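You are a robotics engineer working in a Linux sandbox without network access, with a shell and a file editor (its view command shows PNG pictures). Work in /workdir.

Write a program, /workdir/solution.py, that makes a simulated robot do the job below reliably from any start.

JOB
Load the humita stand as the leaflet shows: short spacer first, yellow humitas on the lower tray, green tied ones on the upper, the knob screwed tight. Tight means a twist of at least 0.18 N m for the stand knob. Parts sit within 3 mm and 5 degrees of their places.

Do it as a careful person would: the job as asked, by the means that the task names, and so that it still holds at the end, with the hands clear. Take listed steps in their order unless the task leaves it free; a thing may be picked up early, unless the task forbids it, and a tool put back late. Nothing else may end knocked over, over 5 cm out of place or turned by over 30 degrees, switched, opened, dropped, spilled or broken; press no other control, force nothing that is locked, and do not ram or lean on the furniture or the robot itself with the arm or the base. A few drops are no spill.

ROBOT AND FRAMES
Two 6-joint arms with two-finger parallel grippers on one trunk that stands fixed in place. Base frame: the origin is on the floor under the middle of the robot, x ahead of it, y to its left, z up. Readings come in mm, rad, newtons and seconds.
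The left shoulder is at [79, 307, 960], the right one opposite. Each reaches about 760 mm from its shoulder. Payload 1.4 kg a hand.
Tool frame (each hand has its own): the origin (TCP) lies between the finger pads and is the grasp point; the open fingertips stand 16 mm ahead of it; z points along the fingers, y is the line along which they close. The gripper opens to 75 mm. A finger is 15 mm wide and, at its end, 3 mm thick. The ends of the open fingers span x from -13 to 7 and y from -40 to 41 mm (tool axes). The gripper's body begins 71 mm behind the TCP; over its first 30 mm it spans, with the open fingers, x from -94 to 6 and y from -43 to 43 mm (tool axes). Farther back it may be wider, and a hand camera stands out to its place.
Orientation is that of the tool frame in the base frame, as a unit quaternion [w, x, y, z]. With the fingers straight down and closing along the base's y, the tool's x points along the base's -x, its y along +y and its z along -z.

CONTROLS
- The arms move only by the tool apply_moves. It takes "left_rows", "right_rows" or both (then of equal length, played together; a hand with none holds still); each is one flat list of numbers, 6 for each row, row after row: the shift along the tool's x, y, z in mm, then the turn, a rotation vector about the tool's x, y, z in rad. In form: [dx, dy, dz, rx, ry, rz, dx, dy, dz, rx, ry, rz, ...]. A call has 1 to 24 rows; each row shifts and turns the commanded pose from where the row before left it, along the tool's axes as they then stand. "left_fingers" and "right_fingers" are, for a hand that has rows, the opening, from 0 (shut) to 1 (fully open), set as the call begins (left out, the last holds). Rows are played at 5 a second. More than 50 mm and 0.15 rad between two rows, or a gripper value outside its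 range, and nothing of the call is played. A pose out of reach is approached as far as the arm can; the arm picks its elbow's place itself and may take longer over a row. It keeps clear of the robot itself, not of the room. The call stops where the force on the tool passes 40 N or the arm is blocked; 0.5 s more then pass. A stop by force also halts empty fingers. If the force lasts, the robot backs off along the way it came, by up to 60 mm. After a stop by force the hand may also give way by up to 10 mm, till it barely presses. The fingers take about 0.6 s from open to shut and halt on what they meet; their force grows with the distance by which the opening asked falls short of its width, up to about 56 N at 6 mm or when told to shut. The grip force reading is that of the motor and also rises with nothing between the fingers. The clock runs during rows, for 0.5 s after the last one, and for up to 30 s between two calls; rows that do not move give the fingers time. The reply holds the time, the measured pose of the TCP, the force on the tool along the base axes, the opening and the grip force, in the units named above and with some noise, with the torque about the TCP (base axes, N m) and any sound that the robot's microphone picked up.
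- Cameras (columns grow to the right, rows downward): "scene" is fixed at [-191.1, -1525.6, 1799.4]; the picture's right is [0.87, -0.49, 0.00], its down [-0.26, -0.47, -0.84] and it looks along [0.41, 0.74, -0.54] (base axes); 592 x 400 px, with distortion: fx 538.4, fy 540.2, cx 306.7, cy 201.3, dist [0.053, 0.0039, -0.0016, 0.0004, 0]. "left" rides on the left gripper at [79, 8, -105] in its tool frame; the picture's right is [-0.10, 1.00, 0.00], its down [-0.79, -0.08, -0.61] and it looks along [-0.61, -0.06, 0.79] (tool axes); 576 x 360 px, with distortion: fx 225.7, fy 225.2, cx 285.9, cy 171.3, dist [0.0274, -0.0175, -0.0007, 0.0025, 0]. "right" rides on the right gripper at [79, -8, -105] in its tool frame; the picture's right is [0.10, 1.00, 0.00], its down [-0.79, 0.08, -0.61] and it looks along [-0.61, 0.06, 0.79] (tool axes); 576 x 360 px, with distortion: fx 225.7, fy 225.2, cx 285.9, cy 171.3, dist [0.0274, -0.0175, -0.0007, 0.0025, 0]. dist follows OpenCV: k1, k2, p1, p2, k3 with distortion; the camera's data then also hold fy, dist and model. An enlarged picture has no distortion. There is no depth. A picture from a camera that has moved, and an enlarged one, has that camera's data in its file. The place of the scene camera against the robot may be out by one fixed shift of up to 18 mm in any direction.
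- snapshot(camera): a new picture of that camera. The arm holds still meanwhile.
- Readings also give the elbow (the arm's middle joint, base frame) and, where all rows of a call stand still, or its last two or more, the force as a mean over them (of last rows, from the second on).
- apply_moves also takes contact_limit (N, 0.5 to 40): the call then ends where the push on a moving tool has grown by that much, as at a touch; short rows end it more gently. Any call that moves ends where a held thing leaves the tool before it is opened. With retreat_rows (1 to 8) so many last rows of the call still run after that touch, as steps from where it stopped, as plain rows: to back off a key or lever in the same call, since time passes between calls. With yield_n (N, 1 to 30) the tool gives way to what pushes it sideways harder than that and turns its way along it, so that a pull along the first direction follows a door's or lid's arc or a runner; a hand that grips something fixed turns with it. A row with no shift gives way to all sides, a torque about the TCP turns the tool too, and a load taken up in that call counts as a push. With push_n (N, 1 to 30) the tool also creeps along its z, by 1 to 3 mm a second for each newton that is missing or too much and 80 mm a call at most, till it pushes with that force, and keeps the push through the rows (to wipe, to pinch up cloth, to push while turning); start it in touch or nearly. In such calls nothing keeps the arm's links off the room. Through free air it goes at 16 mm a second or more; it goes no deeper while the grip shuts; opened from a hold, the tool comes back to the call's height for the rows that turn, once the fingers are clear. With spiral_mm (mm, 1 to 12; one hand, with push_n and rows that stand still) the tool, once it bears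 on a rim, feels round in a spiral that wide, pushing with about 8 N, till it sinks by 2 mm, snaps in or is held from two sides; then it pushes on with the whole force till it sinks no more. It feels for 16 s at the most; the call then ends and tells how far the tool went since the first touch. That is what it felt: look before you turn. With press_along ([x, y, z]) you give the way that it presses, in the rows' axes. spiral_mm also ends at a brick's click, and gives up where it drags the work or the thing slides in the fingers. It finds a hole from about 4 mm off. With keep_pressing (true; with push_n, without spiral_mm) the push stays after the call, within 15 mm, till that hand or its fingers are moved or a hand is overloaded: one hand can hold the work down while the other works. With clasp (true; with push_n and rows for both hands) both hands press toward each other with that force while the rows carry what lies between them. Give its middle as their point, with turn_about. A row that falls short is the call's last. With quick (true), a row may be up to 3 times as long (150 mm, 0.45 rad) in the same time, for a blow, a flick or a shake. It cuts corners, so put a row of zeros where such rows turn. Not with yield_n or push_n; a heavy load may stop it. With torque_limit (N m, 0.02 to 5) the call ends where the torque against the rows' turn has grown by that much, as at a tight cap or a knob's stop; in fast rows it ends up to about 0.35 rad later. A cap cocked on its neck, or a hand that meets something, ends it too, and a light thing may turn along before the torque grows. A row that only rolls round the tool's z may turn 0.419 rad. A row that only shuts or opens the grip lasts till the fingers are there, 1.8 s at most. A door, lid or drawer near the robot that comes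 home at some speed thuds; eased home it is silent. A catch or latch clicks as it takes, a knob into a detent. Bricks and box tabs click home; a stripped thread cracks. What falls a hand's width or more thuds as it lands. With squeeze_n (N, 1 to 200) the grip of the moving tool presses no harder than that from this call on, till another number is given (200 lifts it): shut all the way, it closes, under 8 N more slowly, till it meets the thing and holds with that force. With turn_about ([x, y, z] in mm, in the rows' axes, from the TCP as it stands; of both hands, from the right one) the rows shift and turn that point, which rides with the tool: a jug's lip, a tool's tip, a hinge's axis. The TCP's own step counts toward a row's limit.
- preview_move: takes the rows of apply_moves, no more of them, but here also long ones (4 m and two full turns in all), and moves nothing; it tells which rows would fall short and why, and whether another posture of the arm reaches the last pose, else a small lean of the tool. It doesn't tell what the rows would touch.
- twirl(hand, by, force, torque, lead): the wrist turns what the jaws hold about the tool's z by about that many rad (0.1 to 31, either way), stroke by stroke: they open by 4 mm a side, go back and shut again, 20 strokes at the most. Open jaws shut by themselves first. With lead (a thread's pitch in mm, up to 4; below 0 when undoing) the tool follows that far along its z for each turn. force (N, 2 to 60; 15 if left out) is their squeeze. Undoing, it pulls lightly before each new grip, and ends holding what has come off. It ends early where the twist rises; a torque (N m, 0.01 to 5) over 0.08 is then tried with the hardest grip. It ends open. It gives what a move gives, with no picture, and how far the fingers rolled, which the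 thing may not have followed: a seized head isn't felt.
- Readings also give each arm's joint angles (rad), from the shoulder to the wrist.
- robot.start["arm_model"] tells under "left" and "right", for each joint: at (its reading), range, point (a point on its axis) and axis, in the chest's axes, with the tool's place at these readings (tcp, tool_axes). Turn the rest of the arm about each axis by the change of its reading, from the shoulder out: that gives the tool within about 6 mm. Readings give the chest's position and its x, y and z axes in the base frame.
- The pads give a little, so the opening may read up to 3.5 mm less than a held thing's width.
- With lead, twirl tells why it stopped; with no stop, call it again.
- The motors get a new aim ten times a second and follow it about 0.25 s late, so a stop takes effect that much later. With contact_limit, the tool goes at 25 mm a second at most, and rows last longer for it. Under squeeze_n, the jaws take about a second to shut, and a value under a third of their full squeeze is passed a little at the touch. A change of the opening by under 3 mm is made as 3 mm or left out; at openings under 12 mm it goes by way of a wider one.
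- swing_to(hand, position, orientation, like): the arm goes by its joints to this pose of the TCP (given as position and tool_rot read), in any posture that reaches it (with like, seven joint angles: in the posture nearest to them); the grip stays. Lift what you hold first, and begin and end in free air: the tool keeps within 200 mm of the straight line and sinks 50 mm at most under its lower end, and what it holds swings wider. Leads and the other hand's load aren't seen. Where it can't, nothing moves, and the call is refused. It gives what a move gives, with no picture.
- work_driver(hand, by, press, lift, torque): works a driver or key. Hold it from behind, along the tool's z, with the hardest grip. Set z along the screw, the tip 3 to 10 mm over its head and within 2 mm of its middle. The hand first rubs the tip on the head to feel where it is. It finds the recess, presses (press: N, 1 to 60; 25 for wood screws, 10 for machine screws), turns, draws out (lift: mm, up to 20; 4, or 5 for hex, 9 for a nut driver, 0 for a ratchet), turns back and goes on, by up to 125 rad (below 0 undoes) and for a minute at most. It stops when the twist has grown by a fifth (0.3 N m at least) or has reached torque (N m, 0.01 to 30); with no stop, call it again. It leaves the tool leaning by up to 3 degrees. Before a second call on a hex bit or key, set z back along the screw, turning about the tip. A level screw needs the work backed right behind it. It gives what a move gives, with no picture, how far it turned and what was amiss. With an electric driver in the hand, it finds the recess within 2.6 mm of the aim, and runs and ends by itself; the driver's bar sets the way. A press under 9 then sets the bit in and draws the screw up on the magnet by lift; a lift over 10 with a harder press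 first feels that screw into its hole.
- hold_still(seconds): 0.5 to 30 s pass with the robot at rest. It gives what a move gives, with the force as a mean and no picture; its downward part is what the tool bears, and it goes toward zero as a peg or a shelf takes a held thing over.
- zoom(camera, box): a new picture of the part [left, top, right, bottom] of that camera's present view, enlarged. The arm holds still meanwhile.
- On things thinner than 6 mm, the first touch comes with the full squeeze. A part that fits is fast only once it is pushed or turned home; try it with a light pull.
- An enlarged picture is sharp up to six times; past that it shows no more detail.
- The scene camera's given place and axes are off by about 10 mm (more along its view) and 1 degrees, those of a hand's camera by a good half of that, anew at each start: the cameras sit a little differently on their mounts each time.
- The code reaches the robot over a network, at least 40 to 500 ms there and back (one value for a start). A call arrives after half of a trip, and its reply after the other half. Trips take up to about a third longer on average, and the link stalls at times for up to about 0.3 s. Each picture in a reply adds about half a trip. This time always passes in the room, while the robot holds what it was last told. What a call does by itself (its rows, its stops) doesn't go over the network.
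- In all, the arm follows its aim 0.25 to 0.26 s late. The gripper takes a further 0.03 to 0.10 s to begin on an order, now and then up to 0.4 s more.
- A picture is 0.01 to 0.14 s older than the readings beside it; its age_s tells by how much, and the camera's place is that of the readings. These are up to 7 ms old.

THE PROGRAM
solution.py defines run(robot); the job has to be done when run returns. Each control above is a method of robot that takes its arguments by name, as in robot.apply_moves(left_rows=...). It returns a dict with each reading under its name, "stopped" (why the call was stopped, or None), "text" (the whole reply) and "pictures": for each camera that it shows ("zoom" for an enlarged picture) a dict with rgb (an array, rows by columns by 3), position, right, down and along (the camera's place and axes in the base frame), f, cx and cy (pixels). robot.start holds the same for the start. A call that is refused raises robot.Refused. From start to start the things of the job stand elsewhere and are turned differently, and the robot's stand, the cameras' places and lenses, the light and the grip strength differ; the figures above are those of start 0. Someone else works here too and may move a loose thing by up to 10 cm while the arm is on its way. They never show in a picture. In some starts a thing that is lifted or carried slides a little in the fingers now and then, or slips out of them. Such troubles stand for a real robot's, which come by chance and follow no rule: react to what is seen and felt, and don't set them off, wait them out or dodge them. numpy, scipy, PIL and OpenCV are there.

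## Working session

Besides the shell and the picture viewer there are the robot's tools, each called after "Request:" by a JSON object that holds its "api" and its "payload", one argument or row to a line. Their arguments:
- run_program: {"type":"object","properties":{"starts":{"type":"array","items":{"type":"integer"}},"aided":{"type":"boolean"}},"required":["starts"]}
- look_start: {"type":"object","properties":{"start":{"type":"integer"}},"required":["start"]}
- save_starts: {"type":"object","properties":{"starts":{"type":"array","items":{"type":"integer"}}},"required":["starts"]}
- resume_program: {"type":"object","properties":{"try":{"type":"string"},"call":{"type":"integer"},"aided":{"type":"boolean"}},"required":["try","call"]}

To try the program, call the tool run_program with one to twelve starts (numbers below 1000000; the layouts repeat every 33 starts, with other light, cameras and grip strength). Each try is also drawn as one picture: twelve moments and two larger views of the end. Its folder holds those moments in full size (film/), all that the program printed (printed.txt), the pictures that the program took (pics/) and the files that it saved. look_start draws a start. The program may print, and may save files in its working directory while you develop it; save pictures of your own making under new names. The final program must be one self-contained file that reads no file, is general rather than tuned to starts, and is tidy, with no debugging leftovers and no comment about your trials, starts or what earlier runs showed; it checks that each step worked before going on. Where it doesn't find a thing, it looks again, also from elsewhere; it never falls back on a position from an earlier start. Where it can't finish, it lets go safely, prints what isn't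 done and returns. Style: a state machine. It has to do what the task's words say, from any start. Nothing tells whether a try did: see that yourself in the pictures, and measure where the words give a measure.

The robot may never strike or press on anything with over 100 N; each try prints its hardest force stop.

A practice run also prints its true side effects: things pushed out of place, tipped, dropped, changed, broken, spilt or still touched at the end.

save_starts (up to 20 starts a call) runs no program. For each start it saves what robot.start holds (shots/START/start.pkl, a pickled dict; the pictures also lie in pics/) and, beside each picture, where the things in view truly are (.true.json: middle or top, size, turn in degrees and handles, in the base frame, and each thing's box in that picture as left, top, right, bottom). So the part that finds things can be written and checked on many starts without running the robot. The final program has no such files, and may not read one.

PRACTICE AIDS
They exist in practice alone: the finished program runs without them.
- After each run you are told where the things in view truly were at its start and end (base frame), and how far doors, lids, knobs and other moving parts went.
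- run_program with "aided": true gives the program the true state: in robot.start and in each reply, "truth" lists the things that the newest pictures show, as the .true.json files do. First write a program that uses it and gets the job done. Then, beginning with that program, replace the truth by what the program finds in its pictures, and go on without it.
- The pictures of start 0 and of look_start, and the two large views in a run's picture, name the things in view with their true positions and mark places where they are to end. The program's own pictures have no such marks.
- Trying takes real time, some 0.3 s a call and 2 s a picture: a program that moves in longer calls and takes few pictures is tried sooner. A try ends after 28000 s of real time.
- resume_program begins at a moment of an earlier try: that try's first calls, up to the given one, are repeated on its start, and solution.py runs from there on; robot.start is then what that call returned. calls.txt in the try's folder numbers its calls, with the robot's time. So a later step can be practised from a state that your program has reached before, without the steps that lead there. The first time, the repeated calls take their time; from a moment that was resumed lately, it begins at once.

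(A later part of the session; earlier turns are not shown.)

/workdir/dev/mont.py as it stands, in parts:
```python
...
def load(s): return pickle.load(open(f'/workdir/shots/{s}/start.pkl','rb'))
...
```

View /workdir/dev/m0.png

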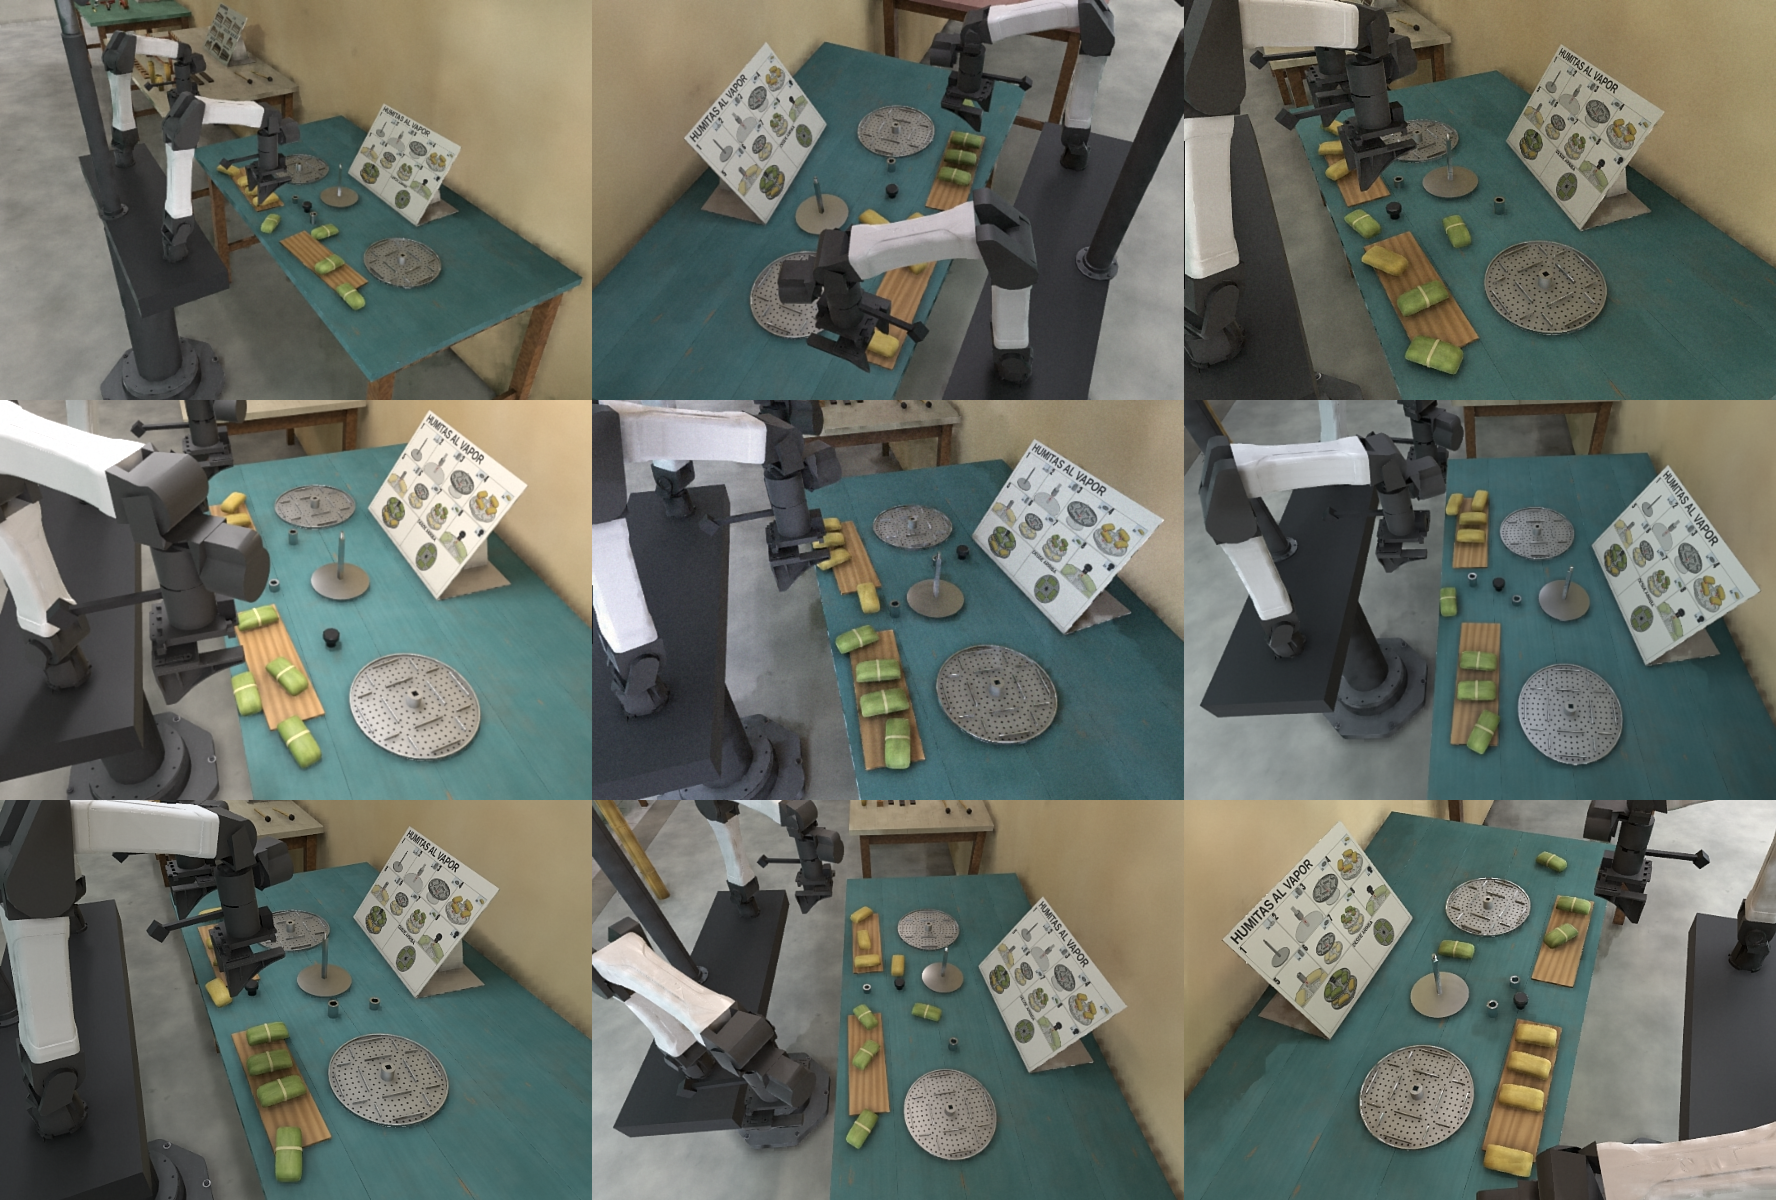

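View /workdir/dev/m1.png

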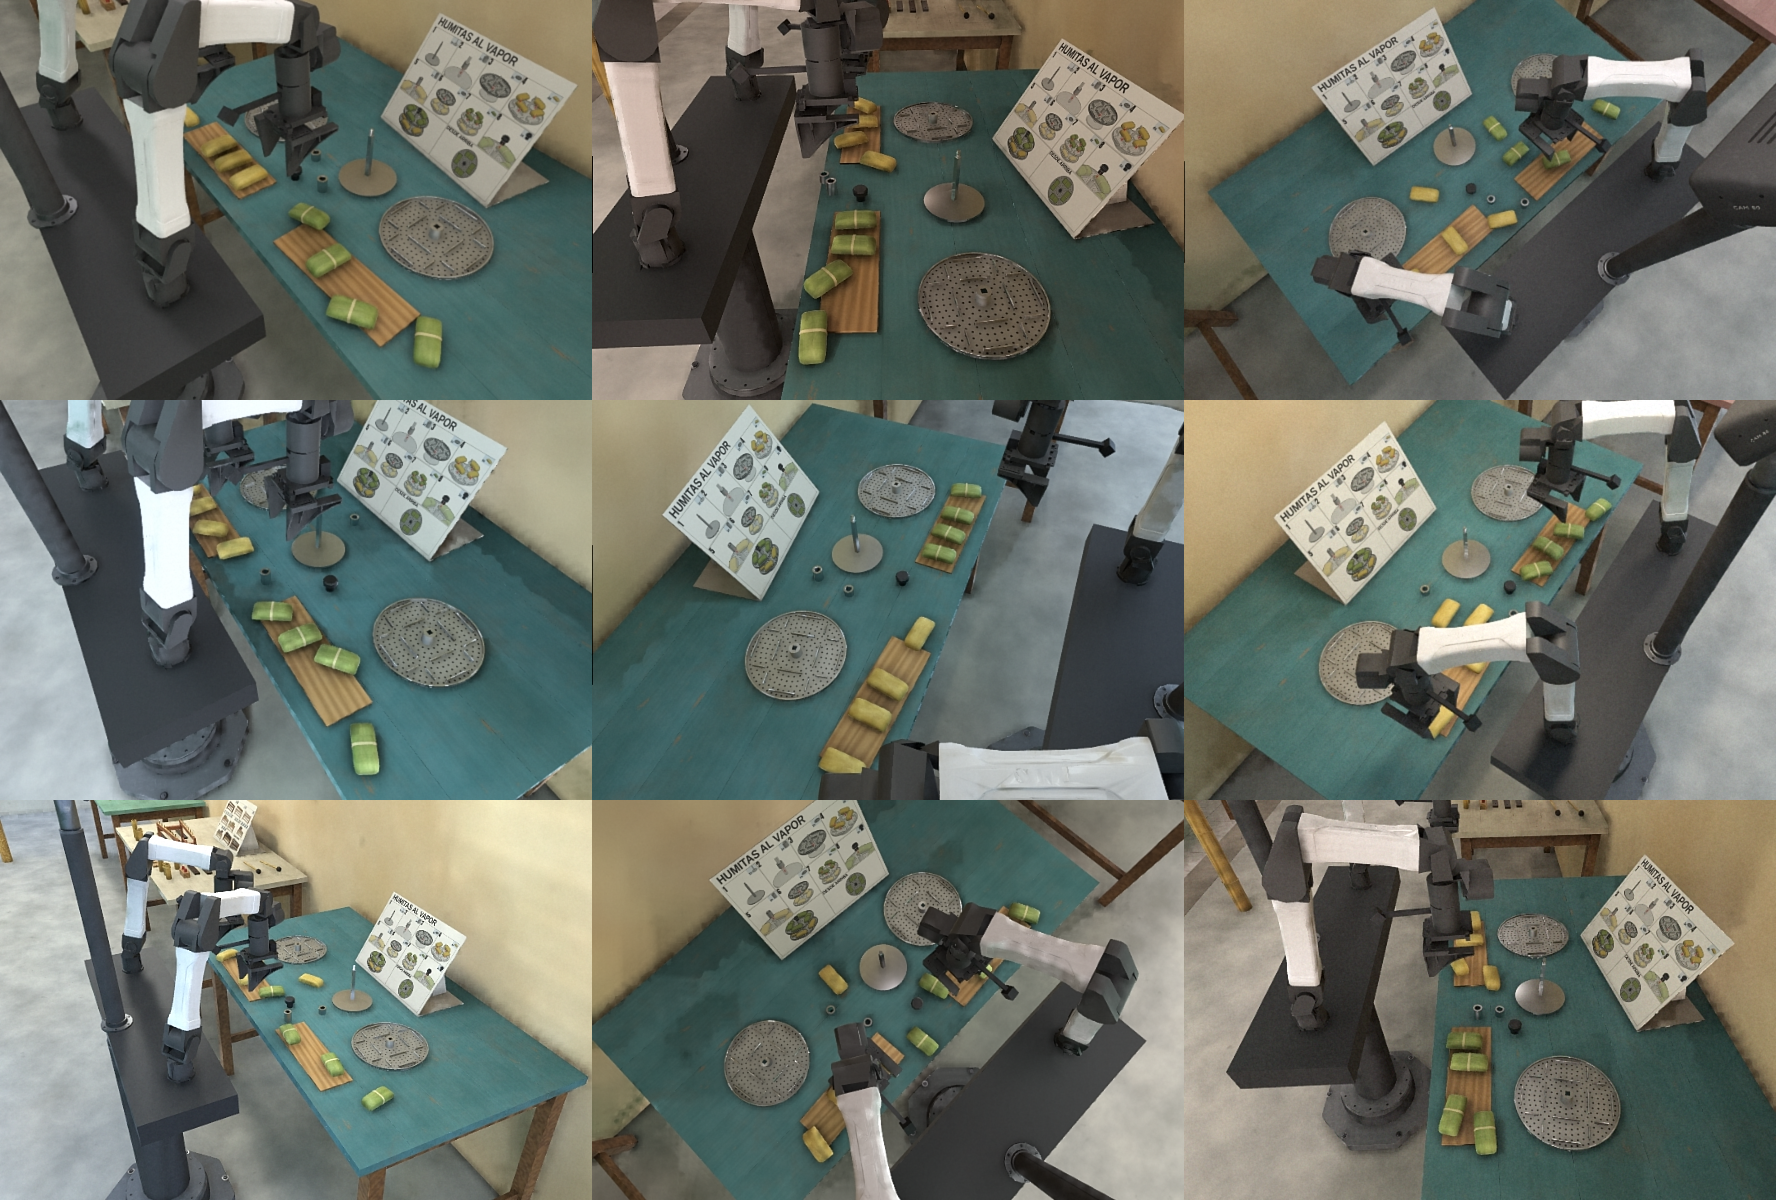

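```bash
cd /workdir; cat > dev/tr.py <<'E'
import pickle,json,numpy as np
for s in range(33):
    T={}
    for c in ('scene','left','right'):
        for t in json.load(open(f'/workdir/shots/{s}/pics/000_{c}.true.json'))['things']:
            T[(t['name'],tuple(t['centre']))]=t
    d=pickle.load(open(f'/workdir/shots/{s}/start.pkl','rb'))
    print('---',s,'cam',d['pictures']['scene']['position'],d['pictures']['scene']['f'],d['pictures']['left']['f'],d['left_position'],d['right_position'],d['chest position'])
    if s<6:
      for k in sorted(T): print('   ',k[0],T[k]['centre'],T[k]['size'],T[k]['yaw'],T[k]['tilt'])
    else:
      for k in sorted(T):
        if 'humita' not in k[0]: print('   ',k[0],T[k]['centre'],T[k]['size'],T[k]['yaw'],end=';')
      print(sum(k[0]=='cheese humita' for k in T),sum(k[0]=='sweet humita' for k in T), set(tuple(T[k]['size']) for k in T if k[0].endswith('humita')))
E
python3 dev/tr.py
```

```text
--- 0 cam [ -191.1 -1525.6  1799.4] 538.4 225.7 [293.6, 408.2, 962.8] [324.3, -262.5, 964.1] [0.0, 0.2, 960.1]
    cheese humita [432.0, 259.0, 758.0] [90.0, 44.0, 25.0] -63.0 0
    cheese humita [470.0, -10.0, 758.0] [90.0, 44.0, 25.0] 1.0 0
    cheese humita [473.0, 68.0, 758.0] [90.0, 44.0, 25.0] -6.0 0
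    cheese humita [476.0, 146.0, 758.0] [90.0, 44.0, 25.0] 0.0 0
    cheese humita board [474.0, 107.0, 743.0] [320.0, 105.0, 6.0] -92.0 0
    long spacer [562.0, -199.0, 758.0] [25.0, 24.0, 36.0] -172.0 0
    short spacer [568.0, -55.0, 751.0] [25.0, 24.0, 22.0] 159.0 0
    stand knob [577.0, -127.0, 756.0] [36.0, 36.0, 33.0] -70.0 0
    steamer stand foot [722.0, -109.0, 813.0] [140.0, 140.0, 146.0] 55.0 0
    steamer tray [693.0, 148.0, 755.0] [238.0, 238.0, 30.0] -177.0 0
    steamer tray [697.0, -520.0, 755.0] [238.0, 238.0, 30.0] 5.0 0
    sweet humita [427.0, -145.0, 752.0] [90.0, 44.0, 25.0] -138.0 0
    sweet humita [468.0, -582.0, 757.0] [90.0, 44.0, 25.0] -85.0 5
    sweet humita [485.0, -436.0, 758.0] [90.0, 44.0, 25.0] 10.0 0
    sweet humita [561.0, -280.0, 756.0] [90.0, 44.0, 25.0] 4.0 4
    sweet humita board [480.0, -398.0, 743.0] [320.0, 105.0, 6.0] -82.0 0
--- 1 cam [  59.8  776.4 1838. ] 538.4 225.7 [291.2, 412.2, 960.5] [300.4, -259.0, 963.6] [0.1, 0.1, 960.0]
    cheese humita [345.0, 307.0, 758.0] [90.0, 44.0, 25.0] 0.0 0
    cheese humita [364.0, 72.0, 758.0] [90.0, 44.0, 25.0] 154.0 0
    cheese humita [372.0, -38.0, 752.0] [90.0, 44.0, 25.0] -25.0 0
    cheese humita [492.0, -3.0, 752.0] [90.0, 44.0, 25.0] -20.0 0
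    cheese humita board [349.0, 190.0, 743.0] [320.0, 105.0, 6.0] -88.0 0
    long spacer [534.0, -207.0, 758.0] [25.0, 24.0, 36.0] 97.0 0
    short spacer [453.0, 82.0, 751.0] [25.0, 24.0, 22.0] 162.0 0
    stand knob [492.0, -115.0, 756.0] [36.0, 36.0, 33.0] 38.0 0
    steamer stand foot [636.0, 22.0, 813.0] [140.0, 140.0, 146.0] -95.0 0
    steamer tray [566.0, 255.0, 755.0] [238.0, 238.0, 30.0] -90.0 0
    steamer tray [586.0, -363.0, 755.0] [238.0, 238.0, 30.0] -88.0 0
    sweet humita [354.0, -235.0, 758.0] [90.0, 44.0, 25.0] 2.0 0
    sweet humita [362.0, -312.0, 758.0] [90.0, 44.0, 25.0] 8.0 0
    sweet humita [371.0, -390.0, 758.0] [90.0, 44.0, 25.0] 4.0 0
    sweet humita [437.0, -567.0, 752.0] [90.0, 44.0, 25.0] 130.0 0
    sweet humita board [358.0, -274.0, 743.0] [320.0, 105.0, 6.0] -84.0 0
--- 2 cam [ 202.1 -813.1 1417.6] 454.5 225.7 [306.2, 133.7, 964.4] [312.3, -117.8, 964.8] [0.1, -0.1, 960.2]
    cheese humita [331.0, -140.0, 758.0] [90.0, 44.0, 25.0] -56.0 0
    cheese humita [340.0, 236.0, 758.0] [90.0, 44.0, 25.0] 28.0 0
    cheese humita [344.0, 341.0, 758.0] [90.0, 44.0, 25.0] -24.0 0
    cheese humita [370.0, 473.0, 752.0] [90.0, 44.0, 25.0] -64.0 0
    cheese humita board [362.0, 245.0, 743.0] [320.0, 105.0, 6.0] -90.0 0
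    long spacer [621.0, -90.0, 758.0] [25.0, 24.0, 36.0] -65.0 0
    short spacer [447.0, 116.0, 751.0] [25.0, 24.0, 22.0] -148.0 0
    stand knob [398.0, 3.0, 756.0] [36.0, 36.0, 33.0] 147.0 0
    steamer stand foot [565.0, 66.0, 813.0] [140.0, 140.0, 146.0] 171.0 0
    steamer tray [568.0, 306.0, 755.0] [238.0, 238.0, 30.0] -80.0 0
    steamer tray [591.0, -331.0, 755.0] [238.0, 238.0, 30.0] -87.0 0
    sweet humita [323.0, 3.0, 752.0] [90.0, 44.0, 25.0] 107.0 0
    sweet humita [338.0, -385.0, 758.0] [90.0, 44.0, 25.0] -47.0 0
    sweet humita [365.0, -265.0, 758.0] [90.0, 44.0, 25.0] 4.0 0
    sweet humita [500.0, -115.0, 752.0] [90.0, 44.0, 25.0] -96.0 0
    sweet humita board [363.0, -226.0, 743.0] [320.0, 105.0, 6.0] -88.0 0
--- 3 cam [ 319.8 -915.1 1483.5] 491.3 225.7 [312.2, 120.7, 965.1] [247.3, -484.3, 1018.8] [0.0, 0.0, 960.0]
    cheese humita [379.0, 56.0, 758.0] [90.0, 44.0, 25.0] -145.0 9
    cheese humita [403.0, 261.0, 758.0] [90.0, 44.0, 25.0] 4.0 0
    cheese humita [407.0, 183.0, 758.0] [90.0, 44.0, 25.0] -2.0 0
    cheese humita [418.0, 365.0, 758.0] [90.0, 44.0, 25.0] 54.0 0
    cheese humita board [405.0, 222.0, 743.0] [320.0, 105.0, 6.0] -88.0 0
    long spacer [544.0, 139.0, 758.0] [25.0, 24.0, 36.0] 78.0 0
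    short spacer [456.0, -36.0, 751.0] [25.0, 24.0, 22.0] -15.0 0
    stand knob [535.0, -243.0, 756.0] [36.0, 36.0, 33.0] -168.0 0
    steamer stand foot [614.0, -54.0, 813.0] [140.0, 140.0, 146.0] -162.0 0
    steamer tray [639.0, -428.0, 755.0] [238.0, 238.0, 30.0] 99.0 0
    steamer tray [647.0, 299.0, 755.0] [238.0, 238.0, 30.0] 95.0 0
    sweet humita [342.0, -331.0, 754.0] [90.0, 44.0, 25.0] 94.0 7
    sweet humita [397.0, -140.0, 758.0] [90.0, 44.0, 25.0] 8.0 0
    sweet humita [413.0, -457.0, 756.0] [90.0, 44.0, 25.0] 106.0 4
    sweet humita [424.0, -314.0, 758.0] [90.0, 44.0, 25.0] 115.0 0
    sweet humita board [407.0, -256.0, 743.0] [320.0, 105.0, 6.0] -85.0 0
--- 4 cam [ 358.4 -808.1 1479.6] 444.1 225.7 [299.6, 142.9, 964.5] [298.7, -151.0, 963.7] [-0.0, -0.2, 959.9]
    cheese humita [420.0, 235.0, 758.0] [90.0, 44.0, 25.0] 178.0 0
    cheese humita [422.0, 147.0, 758.0] [90.0, 44.0, 25.0] 23.0 0
    cheese humita [422.0, 312.0, 758.0] [90.0, 44.0, 25.0] -178.0 0
    cheese humita [481.0, -24.0, 756.0] [90.0, 44.0, 25.0] 89.0 4
    cheese humita board [463.0, 176.0, 743.0] [320.0, 105.0, 6.0] -87.0 0
    long spacer [532.0, -87.0, 758.0] [25.0, 24.0, 36.0] 96.0 0
    short spacer [689.0, 75.0, 751.0] [25.0, 24.0, 22.0] 138.0 0
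    stand knob [766.0, 86.0, 756.0] [36.0, 36.0, 33.0] 44.0 0
    steamer stand foot [641.0, -61.0, 813.0] [140.0, 140.0, 146.0] 178.0 0
    steamer tray [673.0, -352.0, 755.0] [238.0, 238.0, 30.0] -94.0 0
    steamer tray [676.0, 265.0, 755.0] [238.0, 238.0, 30.0] -93.0 0
    sweet humita [429.0, -156.0, 758.0] [90.0, 44.0, 25.0] -166.0 0
    sweet humita [449.0, -333.0, 758.0] [90.0, 44.0, 25.0] -2.0 0
    sweet humita [453.0, -419.0, 758.0] [90.0, 44.0, 25.0] 75.0 0
    sweet humita [454.0, -255.0, 758.0] [90.0, 44.0, 25.0] -8.0 0
    sweet humita board [451.0, -294.0, 743.0] [320.0, 105.0, 6.0] -94.0 0
--- 5 cam [ 502.8 -786.5 1637.5] 397.0 225.7 [313.1, 119.2, 964.8] [293.2, -157.4, 993.3] [-0.3, 0.0, 960.0]
    cheese humita [403.0, 304.0, 757.0] [90.0, 44.0, 25.0] 76.0 12
    cheese humita [460.0, 144.0, 758.0] [90.0, 44.0, 25.0] -6.0 0
    cheese humita [466.0, 223.0, 758.0] [90.0, 44.0, 25.0] -2.0 0
    cheese humita [490.0, 315.0, 758.0] [90.0, 44.0, 25.0] -104.0 0
    cheese humita board [461.0, 182.0, 743.0] [320.0, 105.0, 6.0] -92.0 0
    long spacer [464.0, -39.0, 758.0] [25.0, 24.0, 36.0] 58.0 0
    short spacer [586.0, -113.0, 751.0] [25.0, 24.0, 22.0] -147.0 0
    stand knob [538.0, -59.0, 756.0] [36.0, 36.0, 33.0] 9.0 0
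    steamer stand foot [718.0, -111.0, 813.0] [140.0, 140.0, 146.0] 50.0 0
    steamer tray [669.0, 163.0, 755.0] [238.0, 238.0, 30.0] -89.0 0
    steamer tray [686.0, -428.0, 755.0] [238.0, 238.0, 30.0] -95.0 0
    sweet humita [396.0, -105.0, 752.0] [90.0, 44.0, 25.0] -87.0 0
    sweet humita [473.0, -377.0, 758.0] [90.0, 44.0, 25.0] -2.0 0
    sweet humita [478.0, -299.0, 758.0] [90.0, 44.0, 25.0] -8.0 0
    sweet humita [488.0, -472.0, 758.0] [90.0, 44.0, 25.0] -118.0 0
    sweet humita board [475.0, -338.0, 743.0] [320.0, 105.0, 6.0] -94.0 0
--- 6 cam [ 242.2 -806.9 1423.4] 438.5 225.7 [310.5, 117.8, 964.9] [348.8, -183.1, 964.5] [-0.1, -0.0, 960.0]
    long spacer [592.0, -108.0, 758.0] [25.0, 24.0, 36.0] -16.0;    short spacer [695.0, -117.0, 751.0] [25.0, 24.0, 22.0] -55.0;    stand knob [437.0, 40.0, 756.0] [36.0, 36.0, 33.0] -29.0;    steamer stand foot [623.0, 19.0, 813.0] [140.0, 140.0, 146.0] 115.0;    steamer tray [617.0, -321.0, 755.0] [238.0, 238.0, 30.0] -97.0;    steamer tray [626.0, 290.0, 755.0] [238.0, 238.0, 30.0] -92.0;4 4 {(90.0, 44.0, 25.0)}
--- 7 cam [ 521.  -745.6 1630.2] 356.1 225.7 [291.5, 165.1, 995.9] [269.0, -454.3, 962.9] [0.1, -0.0, 959.9]
    long spacer [705.0, -212.0, 758.0] [25.0, 24.0, 36.0] 42.0;    short spacer [456.0, 20.0, 751.0] [25.0, 24.0, 22.0] 116.0;    stand knob [564.0, 29.0, 756.0] [36.0, 36.0, 33.0] -94.0;    steamer stand foot [713.0, 62.0, 813.0] [140.0, 140.0, 146.0] 109.0;    steamer tray [667.0, -403.0, 755.0] [238.0, 238.0, 30.0] -84.0;    steamer tray [693.0, 318.0, 755.0] [238.0, 238.0, 30.0] -94.0;4 4 {(90.0, 44.0, 25.0)}
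--- 8 cam [ 387.   538.2 1664.4] 492.1 225.7 [297.9, 398.0, 959.9] [310.4, -297.2, 963.7] [0.0, -0.1, 960.0]
    long spacer [578.0, -104.0, 758.0] [25.0, 24.0, 36.0] 21.0;    short spacer [548.0, -201.0, 751.0] [25.0, 24.0, 22.0] 100.0;    stand knob [520.0, -143.0, 756.0] [36.0, 36.0, 33.0] -69.0;    steamer stand foot [714.0, -121.0, 813.0] [140.0, 140.0, 146.0] -136.0;    steamer tray [674.0, 139.0, 755.0] [238.0, 238.0, 30.0] -2.0;    steamer tray [687.0, -455.0, 755.0] [238.0, 238.0, 30.0] -101.0;4 4 {(90.0, 44.0, 25.0)}
--- 9 cam [-1.3000e+00 -8.3270e+02  1.4934e+03] 483.0 225.7 [270.9, 40.1, 998.7] [323.4, -224.6, 964.4] [0.0, -0.1, 959.9]
    long spacer [491.0, -141.0, 758.0] [25.0, 24.0, 36.0] -12.0;    short spacer [548.0, -35.0, 751.0] [25.0, 24.0, 22.0] -87.0;    stand knob [462.0, -67.0, 756.0] [36.0, 36.0, 33.0] 47.0;    steamer stand foot [603.0, -173.0, 813.0] [140.0, 140.0, 146.0] -80.0;    steamer tray [587.0, 165.0, 755.0] [238.0, 238.0, 30.0] -100.0;    steamer tray [598.0, -402.0, 755.0] [238.0, 238.0, 30.0] -176.0;4 4 {(90.0, 44.0, 25.0)}
--- 10 cam [ 438.2 -847.7 1406.4] 449.7 225.7 [308.9, 123.8, 964.8] [293.9, -156.9, 994.7] [0.0, -0.1, 960.1]
    long spacer [301.0, 15.0, 758.0] [25.0, 24.0, 36.0] -12.0;    short spacer [277.0, 64.0, 751.0] [25.0, 24.0, 22.0] -133.0;    stand knob [371.0, -13.0, 756.0] [36.0, 36.0, 33.0] -12.0;    steamer stand foot [588.0, -37.0, 813.0] [140.0, 140.0, 146.0] 40.0;    steamer tray [572.0, 350.0, 755.0] [238.0, 238.0, 30.0] -80.0;    steamer tray [606.0, -323.0, 755.0] [238.0, 238.0, 30.0] -173.0;4 4 {(90.0, 44.0, 25.0)}
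--- 11 cam [  66.1  332.8 1883.1] 375.4 225.7 [250.7, 472.6, 962.3] [266.7, -74.0, 1023.3] [-0.1, -0.1, 960.0]
    long spacer [267.0, 21.0, 758.0] [25.0, 24.0, 36.0] 121.0;    short spacer [349.0, 88.0, 751.0] [25.0, 24.0, 22.0] 168.0;    stand knob [416.0, 113.0, 756.0] [36.0, 36.0, 33.0] -97.0;    steamer stand foot [571.0, 50.0, 813.0] [140.0, 140.0, 146.0] -84.0;    steamer tray [528.0, 442.0, 755.0] [238.0, 238.0, 30.0] 2.0;    steamer tray [543.0, -346.0, 755.0] [238.0, 238.0, 30.0] -92.0;4 4 {(90.0, 44.0, 25.0)}
--- 12 cam [  23.1 -818.8 1534.2] 439.5 225.7 [273.2, 14.2, 966.0] [326.4, -220.8, 994.9] [0.0, 0.0, 960.0]
    long spacer [330.0, -121.0, 758.0] [25.0, 24.0, 36.0] -127.0;    short spacer [645.0, -40.0, 751.0] [25.0, 24.0, 22.0] 169.0;    stand knob [453.0, -219.0, 756.0] [36.0, 36.0, 33.0] 120.0;    steamer stand foot [499.0, -88.0, 813.0] [140.0, 140.0, 146.0] -73.0;    steamer tray [542.0, 214.0, 755.0] [238.0, 238.0, 30.0] -90.0;    steamer tray [555.0, -456.0, 755.0] [238.0, 238.0, 30.0] -94.0;4 4 {(90.0, 44.0, 25.0)}
--- 13 cam [ 309.5  509.  1685.2] 453.8 225.7 [298.7, 398.0, 991.3] [311.9, -311.8, 1024.6] [-0.1, -0.0, 960.0]
    long spacer [789.0, -114.0, 758.0] [25.0, 24.0, 36.0] 31.0;    short spacer [693.0, -96.0, 751.0] [25.0, 24.0, 22.0] 33.0;    stand knob [576.0, -177.0, 756.0] [36.0, 36.0, 33.0] -97.0;    steamer stand foot [727.0, -225.0, 813.0] [140.0, 140.0, 146.0] -97.0;    steamer tray [720.0, -498.0, 755.0] [238.0, 238.0, 30.0] -95.0;    steamer tray [734.0, 109.0, 755.0] [238.0, 238.0, 30.0] 101.0;4 4 {(90.0, 44.0, 25.0)}
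--- 14 cam [ -26.3  727.8 2003.7] 538.4 225.7 [266.1, 455.6, 961.5] [298.7, -145.9, 1005.7] [0.1, 0.1, 959.9]
    long spacer [325.0, 62.0, 758.0] [25.0, 24.0, 36.0] 134.0;    short spacer [577.0, 118.0, 751.0] [25.0, 24.0, 22.0] -109.0;    stand knob [381.0, -14.0, 756.0] [36.0, 36.0, 33.0] -86.0;    steamer stand foot [544.0, -39.0, 813.0] [140.0, 140.0, 146.0] 44.0;    steamer tray [577.0, -328.0, 755.0] [238.0, 238.0, 30.0] -78.0;    steamer tray [579.0, 373.0, 755.0] [238.0, 238.0, 30.0] 0.0;4 4 {(90.0, 44.0, 25.0)}
--- 15 cam [ -135.3 -1387.6  1770.3] 538.4 225.7 [296.8, 152.1, 993.3] [315.2, -102.1, 965.8] [0.0, -0.1, 959.9]
    long spacer [473.0, -50.0, 758.0] [25.0, 24.0, 36.0] -119.0;    short spacer [595.0, -62.0, 751.0] [25.0, 24.0, 22.0] -130.0;    stand knob [514.0, 23.0, 756.0] [36.0, 36.0, 33.0] -137.0;    steamer stand foot [720.0, -47.0, 813.0] [140.0, 140.0, 146.0] 162.0;    steamer tray [698.0, -315.0, 755.0] [238.0, 238.0, 30.0] -93.0;    steamer tray [716.0, 381.0, 755.0] [238.0, 238.0, 30.0] -176.0;4 4 {(90.0, 44.0, 25.0)}
--- 16 cam [ 301.7   60.1 1885.6] 399.6 225.7 [312.3, 110.8, 965.4] [337.4, -204.8, 964.8] [-0.0, -0.1, 959.9]
    long spacer [573.0, 62.0, 758.0] [25.0, 24.0, 36.0] -48.0;    short spacer [475.0, 13.0, 751.0] [25.0, 24.0, 22.0] 101.0;    stand knob [410.0, -121.0, 756.0] [36.0, 36.0, 33.0] -11.0;    steamer stand foot [559.0, -135.0, 813.0] [140.0, 140.0, 146.0] -87.0;    steamer tray [600.0, 288.0, 755.0] [238.0, 238.0, 30.0] -82.0;    steamer tray [601.0, -349.0, 755.0] [238.0, 238.0, 30.0] -90.0;4 4 {(90.0, 44.0, 25.0)}
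--- 17 cam [ 447.2 -905.8 1537.3] 397.8 225.7 [300.2, 395.3, 960.5] [341.3, -253.8, 993.8] [0.1, 0.1, 959.9]
    long spacer [437.0, -200.0, 758.0] [25.0, 24.0, 36.0] 119.0;    short spacer [496.0, -194.0, 751.0] [25.0, 24.0, 22.0] 35.0;    stand knob [533.0, -256.0, 756.0] [36.0, 36.0, 33.0] 165.0;    steamer stand foot [614.0, -135.0, 813.0] [140.0, 140.0, 146.0] -95.0;    steamer tray [627.0, 156.0, 755.0] [238.0, 238.0, 30.0] -89.0;    steamer tray [633.0, -463.0, 755.0] [238.0, 238.0, 30.0] -100.0;4 4 {(90.0, 44.0, 25.0)}
--- 18 cam [-221.3  854.8 2265.9] 538.4 225.7 [271.4, 449.7, 997.9] [310.2, -122.5, 1003.9] [-0.1, -0.1, 960.1]
    long spacer [490.0, -46.0, 758.0] [25.0, 24.0, 36.0] 39.0;    short spacer [545.0, 79.0, 751.0] [25.0, 24.0, 22.0] 163.0;    stand knob [660.0, -145.0, 756.0] [36.0, 36.0, 33.0] -169.0;    steamer stand foot [661.0, 26.0, 813.0] [140.0, 140.0, 146.0] -105.0;    steamer tray [633.0, -403.0, 755.0] [238.0, 238.0, 30.0] 0.0;    steamer tray [657.0, 300.0, 755.0] [238.0, 238.0, 30.0] -88.0;4 4 {(90.0, 44.0, 25.0)}
--- 19 cam [ 335.7 -887.9 1507.6] 387.8 225.7 [300.0, 393.2, 961.1] [201.4, -513.8, 963.2] [0.1, -0.2, 960.0]
    long spacer [455.0, -151.0, 758.0] [25.0, 24.0, 36.0] 103.0;    short spacer [452.0, -203.0, 751.0] [25.0, 24.0, 22.0] 163.0;    stand knob [647.0, -48.0, 756.0] [36.0, 36.0, 33.0] 109.0;    steamer stand foot [740.0, -196.0, 813.0] [140.0, 140.0, 146.0] -12.0;    steamer tray [660.0, -435.0, 755.0] [238.0, 238.0, 30.0] -90.0;    steamer tray [691.0, 180.0, 755.0] [238.0, 238.0, 30.0] -85.0;4 4 {(90.0, 44.0, 25.0)}
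--- 20 cam [  92.3 1494.7 1749.5] 538.4 225.7 [295.4, 157.2, 1008.6] [277.8, -438.5, 961.4] [0.0, 0.0, 959.8]
    long spacer [635.0, -60.0, 758.0] [25.0, 24.0, 36.0] 71.0;    short spacer [514.0, 83.0, 751.0] [25.0, 24.0, 22.0] -147.0;    stand knob [378.0, 60.0, 756.0] [36.0, 36.0, 33.0] 170.0;    steamer stand foot [664.0, 67.0, 813.0] [140.0, 140.0, 146.0] 105.0;    steamer tray [626.0, 307.0, 755.0] [238.0, 238.0, 30.0] 175.0;    steamer tray [649.0, -281.0, 755.0] [238.0, 238.0, 30.0] -86.0;4 4 {(90.0, 44.0, 25.0)}
--- 21 cam [ 457.3  778.9 1433.3] 424.6 225.7 [264.3, 58.0, 989.7] [328.3, -218.1, 997.7] [0.0, 0.1, 960.0]
    long spacer [311.0, -69.0, 758.0] [25.0, 24.0, 36.0] -107.0;    short spacer [442.0, -132.0, 751.0] [25.0, 24.0, 22.0] 121.0;    stand knob [625.0, -182.0, 756.0] [36.0, 36.0, 33.0] 161.0;    steamer stand foot [533.0, 20.0, 813.0] [140.0, 140.0, 146.0] 169.0;    steamer tray [568.0, -477.0, 755.0] [238.0, 238.0, 30.0] 0.0;    steamer tray [604.0, 290.0, 755.0] [238.0, 238.0, 30.0] 148.0;4 4 {(90.0, 44.0, 25.0)}
--- 22 cam [ 415.8 -818.  1490. ] 417.6 225.7 [310.0, 120.6, 965.4] [254.8, -94.7, 1012.7] [-0.1, 0.0, 960.1]
    long spacer [416.0, 0.0, 758.0] [25.0, 24.0, 36.0] 42.0;    short spacer [254.0, -23.0, 751.0] [25.0, 24.0, 22.0] 80.0;    stand knob [431.0, 75.0, 756.0] [36.0, 36.0, 33.0] -166.0;    steamer stand foot [548.0, -72.0, 813.0] [140.0, 140.0, 146.0] 150.0;    steamer tray [527.0, 245.0, 755.0] [238.0, 238.0, 30.0] -94.0;    steamer tray [536.0, -333.0, 755.0] [238.0, 238.0, 30.0] -89.0;4 4 {(90.0, 44.0, 25.0)}
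--- 23 cam [ 343.  -141.6 1855.7] 410.6 225.7 [302.5, 140.6, 998.8] [313.8, -109.2, 986.9] [0.1, -0.1, 960.1]
    long spacer [616.0, -110.0, 758.0] [25.0, 24.0, 36.0] 33.0;    short spacer [361.0, 22.0, 751.0] [25.0, 24.0, 22.0] -81.0;    stand knob [520.0, -104.0, 756.0] [36.0, 36.0, 33.0] -7.0;    steamer stand foot [636.0, 38.0, 813.0] [140.0, 140.0, 146.0] 25.0;    steamer tray [618.0, -294.0, 755.0] [238.0, 238.0, 30.0] -101.0;    steamer tray [634.0, 275.0, 755.0] [238.0, 238.0, 30.0] 86.0;4 4 {(90.0, 44.0, 25.0)}
--- 24 cam [  280.3 -1357.4  2017.4] 538.4 225.7 [290.7, 419.9, 961.3] [227.8, -499.3, 998.6] [0.0, 0.1, 960.0]
    long spacer [700.0, 26.0, 758.0] [25.0, 24.0, 36.0] -71.0;    short spacer [560.0, -107.0, 751.0] [25.0, 24.0, 22.0] -45.0;    stand knob [629.0, 32.0, 756.0] [36.0, 36.0, 33.0] -103.0;    steamer stand foot [723.0, -137.0, 813.0] [140.0, 140.0, 146.0] 140.0;    steamer tray [719.0, -380.0, 755.0] [238.0, 238.0, 30.0] -87.0;    steamer tray [731.0, 227.0, 755.0] [238.0, 238.0, 30.0] -86.0;4 4 {(90.0, 44.0, 25.0)}
--- 25 cam [ 384.2  649.5 1622.9] 463.0 225.7 [273.7, 441.2, 992.3] [297.8, -146.4, 994.2] [0.0, -0.1, 959.9]
    long spacer [398.0, -47.0, 758.0] [25.0, 24.0, 36.0] 2.0;    short spacer [400.0, 32.0, 751.0] [25.0, 24.0, 22.0] 123.0;    stand knob [463.0, -71.0, 756.0] [36.0, 36.0, 33.0] 177.0;    steamer stand foot [654.0, -23.0, 813.0] [140.0, 140.0, 146.0] 38.0;    steamer tray [615.0, -343.0, 755.0] [238.0, 238.0, 30.0] 94.0;    steamer tray [635.0, 220.0, 755.0] [238.0, 238.0, 30.0] -94.0;4 4 {(90.0, 44.0, 25.0)}
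--- 26 cam [ 440.7  595.5 1650.1] 418.1 225.7 [293.4, 413.3, 1002.1] [320.3, -230.0, 1029.3] [0.1, -0.2, 959.9]
    long spacer [400.0, -144.0, 758.0] [25.0, 24.0, 36.0] 167.0;    short spacer [488.0, -187.0, 751.0] [25.0, 24.0, 22.0] 76.0;    stand knob [693.0, -216.0, 756.0] [36.0, 36.0, 33.0] 9.0;    steamer stand foot [686.0, -98.0, 813.0] [140.0, 140.0, 146.0] 6.0;    steamer tray [671.0, -469.0, 755.0] [238.0, 238.0, 30.0] -89.0;    steamer tray [686.0, 166.0, 755.0] [238.0, 238.0, 30.0] -100.0;4 4 {(90.0, 44.0, 25.0)}
--- 27 cam [ -32.3 -810.  1493.8] 450.8 225.7 [308.4, 368.5, 961.0] [272.9, -284.7, 962.4] [-0.1, -0.1, 959.8]
    long spacer [513.0, -13.0, 758.0] [25.0, 24.0, 36.0] -20.0;    short spacer [337.0, -168.0, 751.0] [25.0, 24.0, 22.0] -113.0;    stand knob [662.0, -211.0, 756.0] [36.0, 36.0, 33.0] -138.0;    steamer stand foot [484.0, -138.0, 813.0] [140.0, 140.0, 146.0] -96.0;    steamer tray [528.0, -459.0, 755.0] [238.0, 238.0, 30.0] -90.0;    steamer tray [535.0, 172.0, 755.0] [238.0, 238.0, 30.0] -100.0;4 4 {(90.0, 44.0, 25.0)}
--- 28 cam [ -494.  -1011.5  1989.6] 538.4 225.7 [299.0, 152.6, 965.3] [297.6, -150.7, 964.2] [0.0, 0.0, 960.0]
    long spacer [495.0, 28.0, 758.0] [25.0, 24.0, 36.0] -177.0;    short spacer [493.0, -49.0, 751.0] [25.0, 24.0, 22.0] 58.0;    stand knob [411.0, -52.0, 756.0] [36.0, 36.0, 33.0] 41.0;    steamer stand foot [637.0, -35.0, 813.0] [140.0, 140.0, 146.0] 126.0;    steamer tray [634.0, 242.0, 755.0] [238.0, 238.0, 30.0] 78.0;    steamer tray [644.0, -349.0, 755.0] [238.0, 238.0, 30.0] 7.0;4 4 {(90.0, 44.0, 25.0)}
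--- 29 cam [-233.  -715.8 1805.1] 538.4 225.7 [304.6, 132.8, 964.7] [306.1, -128.3, 964.4] [0.2, -0.0, 959.9]
    long spacer [613.0, -110.0, 758.0] [25.0, 24.0, 36.0] -157.0;    short spacer [535.0, -29.0, 751.0] [25.0, 24.0, 22.0] -128.0;    stand knob [455.0, 77.0, 756.0] [36.0, 36.0, 33.0] -150.0;    steamer stand foot [673.0, 64.0, 813.0] [140.0, 140.0, 146.0] -169.0;    steamer tray [610.0, -288.0, 755.0] [238.0, 238.0, 30.0] -95.0;    steamer tray [652.0, 354.0, 755.0] [238.0, 238.0, 30.0] -92.0;4 4 {(90.0, 44.0, 25.0)}
--- 30 cam [ 477.6  543.7 1682.6] 373.1 225.7 [267.7, 59.1, 965.3] [325.9, -222.1, 964.5] [0.1, -0.0, 960.1]
    long spacer [408.0, -140.0, 758.0] [25.0, 24.0, 36.0] -19.0;    short spacer [552.0, -15.0, 751.0] [25.0, 24.0, 22.0] 166.0;    stand knob [519.0, -108.0, 756.0] [36.0, 36.0, 33.0] 45.0;    steamer stand foot [699.0, -61.0, 813.0] [140.0, 140.0, 146.0] 36.0;    steamer tray [667.0, 232.0, 755.0] [238.0, 238.0, 30.0] -94.0;    steamer tray [679.0, -329.0, 755.0] [238.0, 238.0, 30.0] -5.0;4 4 {(90.0, 44.0, 25.0)}
--- 31 cam [   7.   730.9 1404.5] 420.7 225.7 [312.8, 110.1, 965.7] [258.0, -466.3, 1003.7] [0.0, 0.1, 960.0]
    long spacer [689.0, 24.0, 758.0] [25.0, 24.0, 36.0] -115.0;    short spacer [677.0, 98.0, 751.0] [25.0, 24.0, 22.0] -32.0;    stand knob [552.0, -101.0, 756.0] [36.0, 36.0, 33.0] 0.0;    steamer stand foot [522.0, 62.0, 813.0] [140.0, 140.0, 146.0] 175.0;    steamer tray [574.0, 304.0, 755.0] [238.0, 238.0, 30.0] -104.0;    steamer tray [582.0, -288.0, 755.0] [238.0, 238.0, 30.0] -84.0;4 4 {(90.0, 44.0, 25.0)}
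--- 32 cam [ 286.6  842.9 1422.7] 444.2 225.7 [323.7, 84.4, 965.2] [333.1, -213.7, 963.4] [0.1, -0.0, 960.0]
    long spacer [255.0, -62.0, 758.0] [25.0, 24.0, 36.0] 34.0;    short spacer [653.0, -32.0, 751.0] [25.0, 24.0, 22.0] 42.0;    stand knob [384.0, 17.0, 756.0] [36.0, 36.0, 33.0] -34.0;    steamer stand foot [500.0, -35.0, 813.0] [140.0, 140.0, 146.0] -92.0;    steamer tray [527.0, -368.0, 755.0] [238.0, 238.0, 30.0] -78.0;    steamer tray [529.0, 220.0, 755.0] [238.0, 238.0, 30.0] -175.0;4 4 {(90.0, 44.0, 25.0)}
```

```bash
cd /workdir; cat > solution.py <<'E'
import numpy as np, cv2, json
def proj(p,P):
    d=np.array(P,float)-p['position']
    z=d@p['along']; return np.array([p['cx']+p['f']*(d@p['right'])/z,p['cy']+p['f']*(d@p['down'])/z]), z
def run(robot):
    s=robot.start
    print(s.keys())
    print(json.dumps(s['truth'])[:3000])
    p=s['pictures']['scene']
    print([m for m in dir(robot) if not m.startswith('_')])
    r=robot.zoom(camera='scene',box=[360,0,580,210])
    print(r.keys(), r['text'])
    z=r['pictures']['zoom']; print({k:(v.shape if k=='rgb' else v) for k,v in z.items()})
    for b in ([380,10,480,110],[440,40,560,140],[370,80,470,180],[430,110,530,210]):
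        robot.zoom(camera='scene',box=b)
    T=s['truth']
    if isinstance(T,dict): T=T['things']
    for t in T:
        if t['name'] in('steamer tray','steamer stand foot','short spacer','long spacer','stand knob'):
            uv,z=proj(p,t['centre'])
            h=max(t['size'])*0.65*p['f']/z
            h=max(h,25)
            print(t['name'],uv,h)
            robot.zoom(camera='scene',box=[int(uv[0]-h*1.3),int(uv[1]-h),int(uv[0]+h*1.3),int(uv[1]+h)])
E
```

```text
(no output)
```

Request:
{"api": "run_program", "payload": {
  "starts": [3],
  "aided": true
}}

```text
start 3: the program ran to its end; ended at 5 s after 11 calls; force stops 0; side effects: none; picture: runs/004_start3/film.png
truly, at the start (base frame, mm): steamer stand foot middle [614.0, -54.0, 813.0], turned -162.0 degrees; short spacer middle [456.0, -36.0, 751.0], turned -15.0 degrees; steamer tray middle [647.0, 299.0, 755.0], turned 95.0 degrees; cheese humita middle [379.0, 56.0, 758.0], turned -145.0 degrees; cheese humita middle [407.0, 183.0, 758.0], turned -2.0 degrees; cheese humita middle [403.0, 261.0, 758.0], turned 4.0 degrees; cheese humita middle [418.0, 365.0, 758.0], turned 54.0 degrees; long spacer middle [544.0, 139.0, 758.0], turned 78.0 degrees; steamer tray middle [639.0, -428.0, 755.0], turned 99.0 degrees; sweet humita middle [397.0, -140.0, 758.0], turned 8.0 degrees; sweet humita middle [342.0, -331.0, 754.0], turned 94.0 degrees; sweet humita middle [424.0, -314.0, 758.0], turned 115.0 degrees; sweet humita middle [413.0, -457.0, 756.0], turned 106.0 degrees; stand knob middle [535.0, -243.0, 756.0], turned -168.0 degrees; cheese humita board middle [405.0, 222.0, 743.0], turned -88.0 degrees; sweet humita board middle [407.0, -256.0, 743.0], turned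 -85.0 degrees
truly, at the end (base frame, mm): steamer stand foot middle [614.0, -54.0, 813.0], turned -162.0 degrees; short spacer middle [456.0, -36.0, 751.0], turned -15.0 degrees; steamer tray middle [647.0, 299.0, 755.0], turned 95.0 degrees; cheese humita middle [379.0, 56.0, 758.0], turned -145.0 degrees; cheese humita middle [407.0, 183.0, 758.0], turned -2.0 degrees; cheese humita middle [403.0, 261.0, 758.0], turned 4.0 degrees; cheese humita middle [418.0, 365.0, 758.0], turned 54.0 degrees; long spacer middle [544.0, 139.0, 758.0], turned 78.0 degrees; steamer tray middle [639.0, -428.0, 755.0], turned 99.0 degrees; sweet humita middle [397.0, -140.0, 758.0], turned 8.0 degrees; sweet humita middle [342.0, -331.0, 754.0], turned 94.0 degrees; sweet humita middle [424.0, -314.0, 758.0], turned 115.0 degrees; sweet humita middle [413.0, -457.0, 756.0], turned 106.0 degrees; stand knob middle [535.0, -243.0, 756.0], turned -168.0 degrees; cheese humita board middle [405.0, 222.0, 743.0], turned -88.0 degrees; sweet humita board middle [407.0, -256.0, 743.0], turned -85.0 degrees
.0, "tilt": 9, "foot_top_z": [739.0, 777.0]}, {"name": "cheese humita", "centre": [407.0, 183.0, 758.0], "size": [90.0, 44.0, 25.0], "yaw": -2.0, "tilt": 0, "foot_top_z": [746.0, 771.0]}, {"name": "cheese humita", "centre": [403.0, 261.0, 758.0], "size": [90.0, 44.0, 25.0], "yaw": 4.0, "tilt": 0, "foot_top_z": [746.0, 771.0]}, {"name": "cheese humita", "centre": [418.0, 365.0, 758.0], "size": [90.0, 44.0, 25.0], "yaw": 54.0, "tilt": 0, "foot_top_z": [746.0, 771.0]}, {"name": "long spacer", "centre": [544.0, 139.0, 758.0], "size": [25.0, 24.0, 36.0], "yaw": 78.0, "tilt": 0, "foot_top_z": [740.0, 776.0]}, {"name": "steamer tray", "centre": [639.0, -428.0, 755.0], "size": [238.0, 238.0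, 30.0], "yaw": 99.0, "tilt": 0, "foot_top_z": [740.0, 770.0]}, {"name": "sweet humita", "centre": [397.0, -140.0, 758.0], "size": [90.0, 44.0, 25.0], "yaw": 8.0, "tilt": 0, "foot_top_z": [746.0, 771.0]}, {"name": "sweet humita", "centre": [342.0, -331.0, 754.0], "size": [90.0, 44.0, 25.0], "yaw": 94.0, "tilt": 7, "foot_top_z": [739.0, 769.0]}, {"name": "sweet humita", "centre": [424.0, -314.0, 758.0], "size": [90.0, 44.0, 25.0], "yaw": 115.0, "tilt": 0, "foot_top_z": [746.0, 771.0]}, {"name": "sweet humita", "centre": [413.0, -457.0, 756.0], "size": [90.0, 44.0, 25.0], "yaw": 106.0, "tilt": 4, "foot_top_z": [740.0, 772.0]}, {"name": "stand knob", "centre": [535.0, -243.0, 756.0], "size": [36.0, 36.0, 33.0], "yaw": -168.0, "tilt": 0, "foot_top_z": [740.0, 773.0]}, {"name": "cheese humita board", "centre": [405.0, 222.0, 743.0], "size": [320.0, 105.0, 6.0], "yaw": -88.0, "tilt": 0, "foot_top_z": [740.0, 746.0]}, {"name": "sweet humita board", "centre": [407.0, -256.0, 743.0], "size": [320.0, 105.0, 6.0], "yaw": -85.0, "tilt": 0, "foot_top_z": [740.0, 746.0]}]
['Refused', 'start']
dict_keys(['stopped', 'text', '1.93 times; it has an f, cx and cy of its own', 'truth', 'pictures']) 1.93 times; it has an f, cx and cy of its own
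{'position': array([ 319.8, -915.1, 1483.5]), 'right': array([ 0.9661, -0.258 ,  0.    ]), 'down': array([-0.1681, -0.6296, -0.7585]), 'along': array([ 0.1957,  0.7329, -0.6516]), 'f': 946.2, 'cx': 9.6, 'cy': 381.9, 'age_s': 0.021, 'rgb': (399, 592, 3)}
steamer stand foot [333.78972707 165.05862573] 41.42278901465763
short spacer [265.95600859 192.41084227] 25
steamer tray [307.68708639 109.53148142] 53.20413948102576
long spacer [285.60297601 143.73187829] 25
steamer tray [407.09002617 306.92320296] 85.00117591649213
stand knob [323.50448515 246.34169155] 25
```

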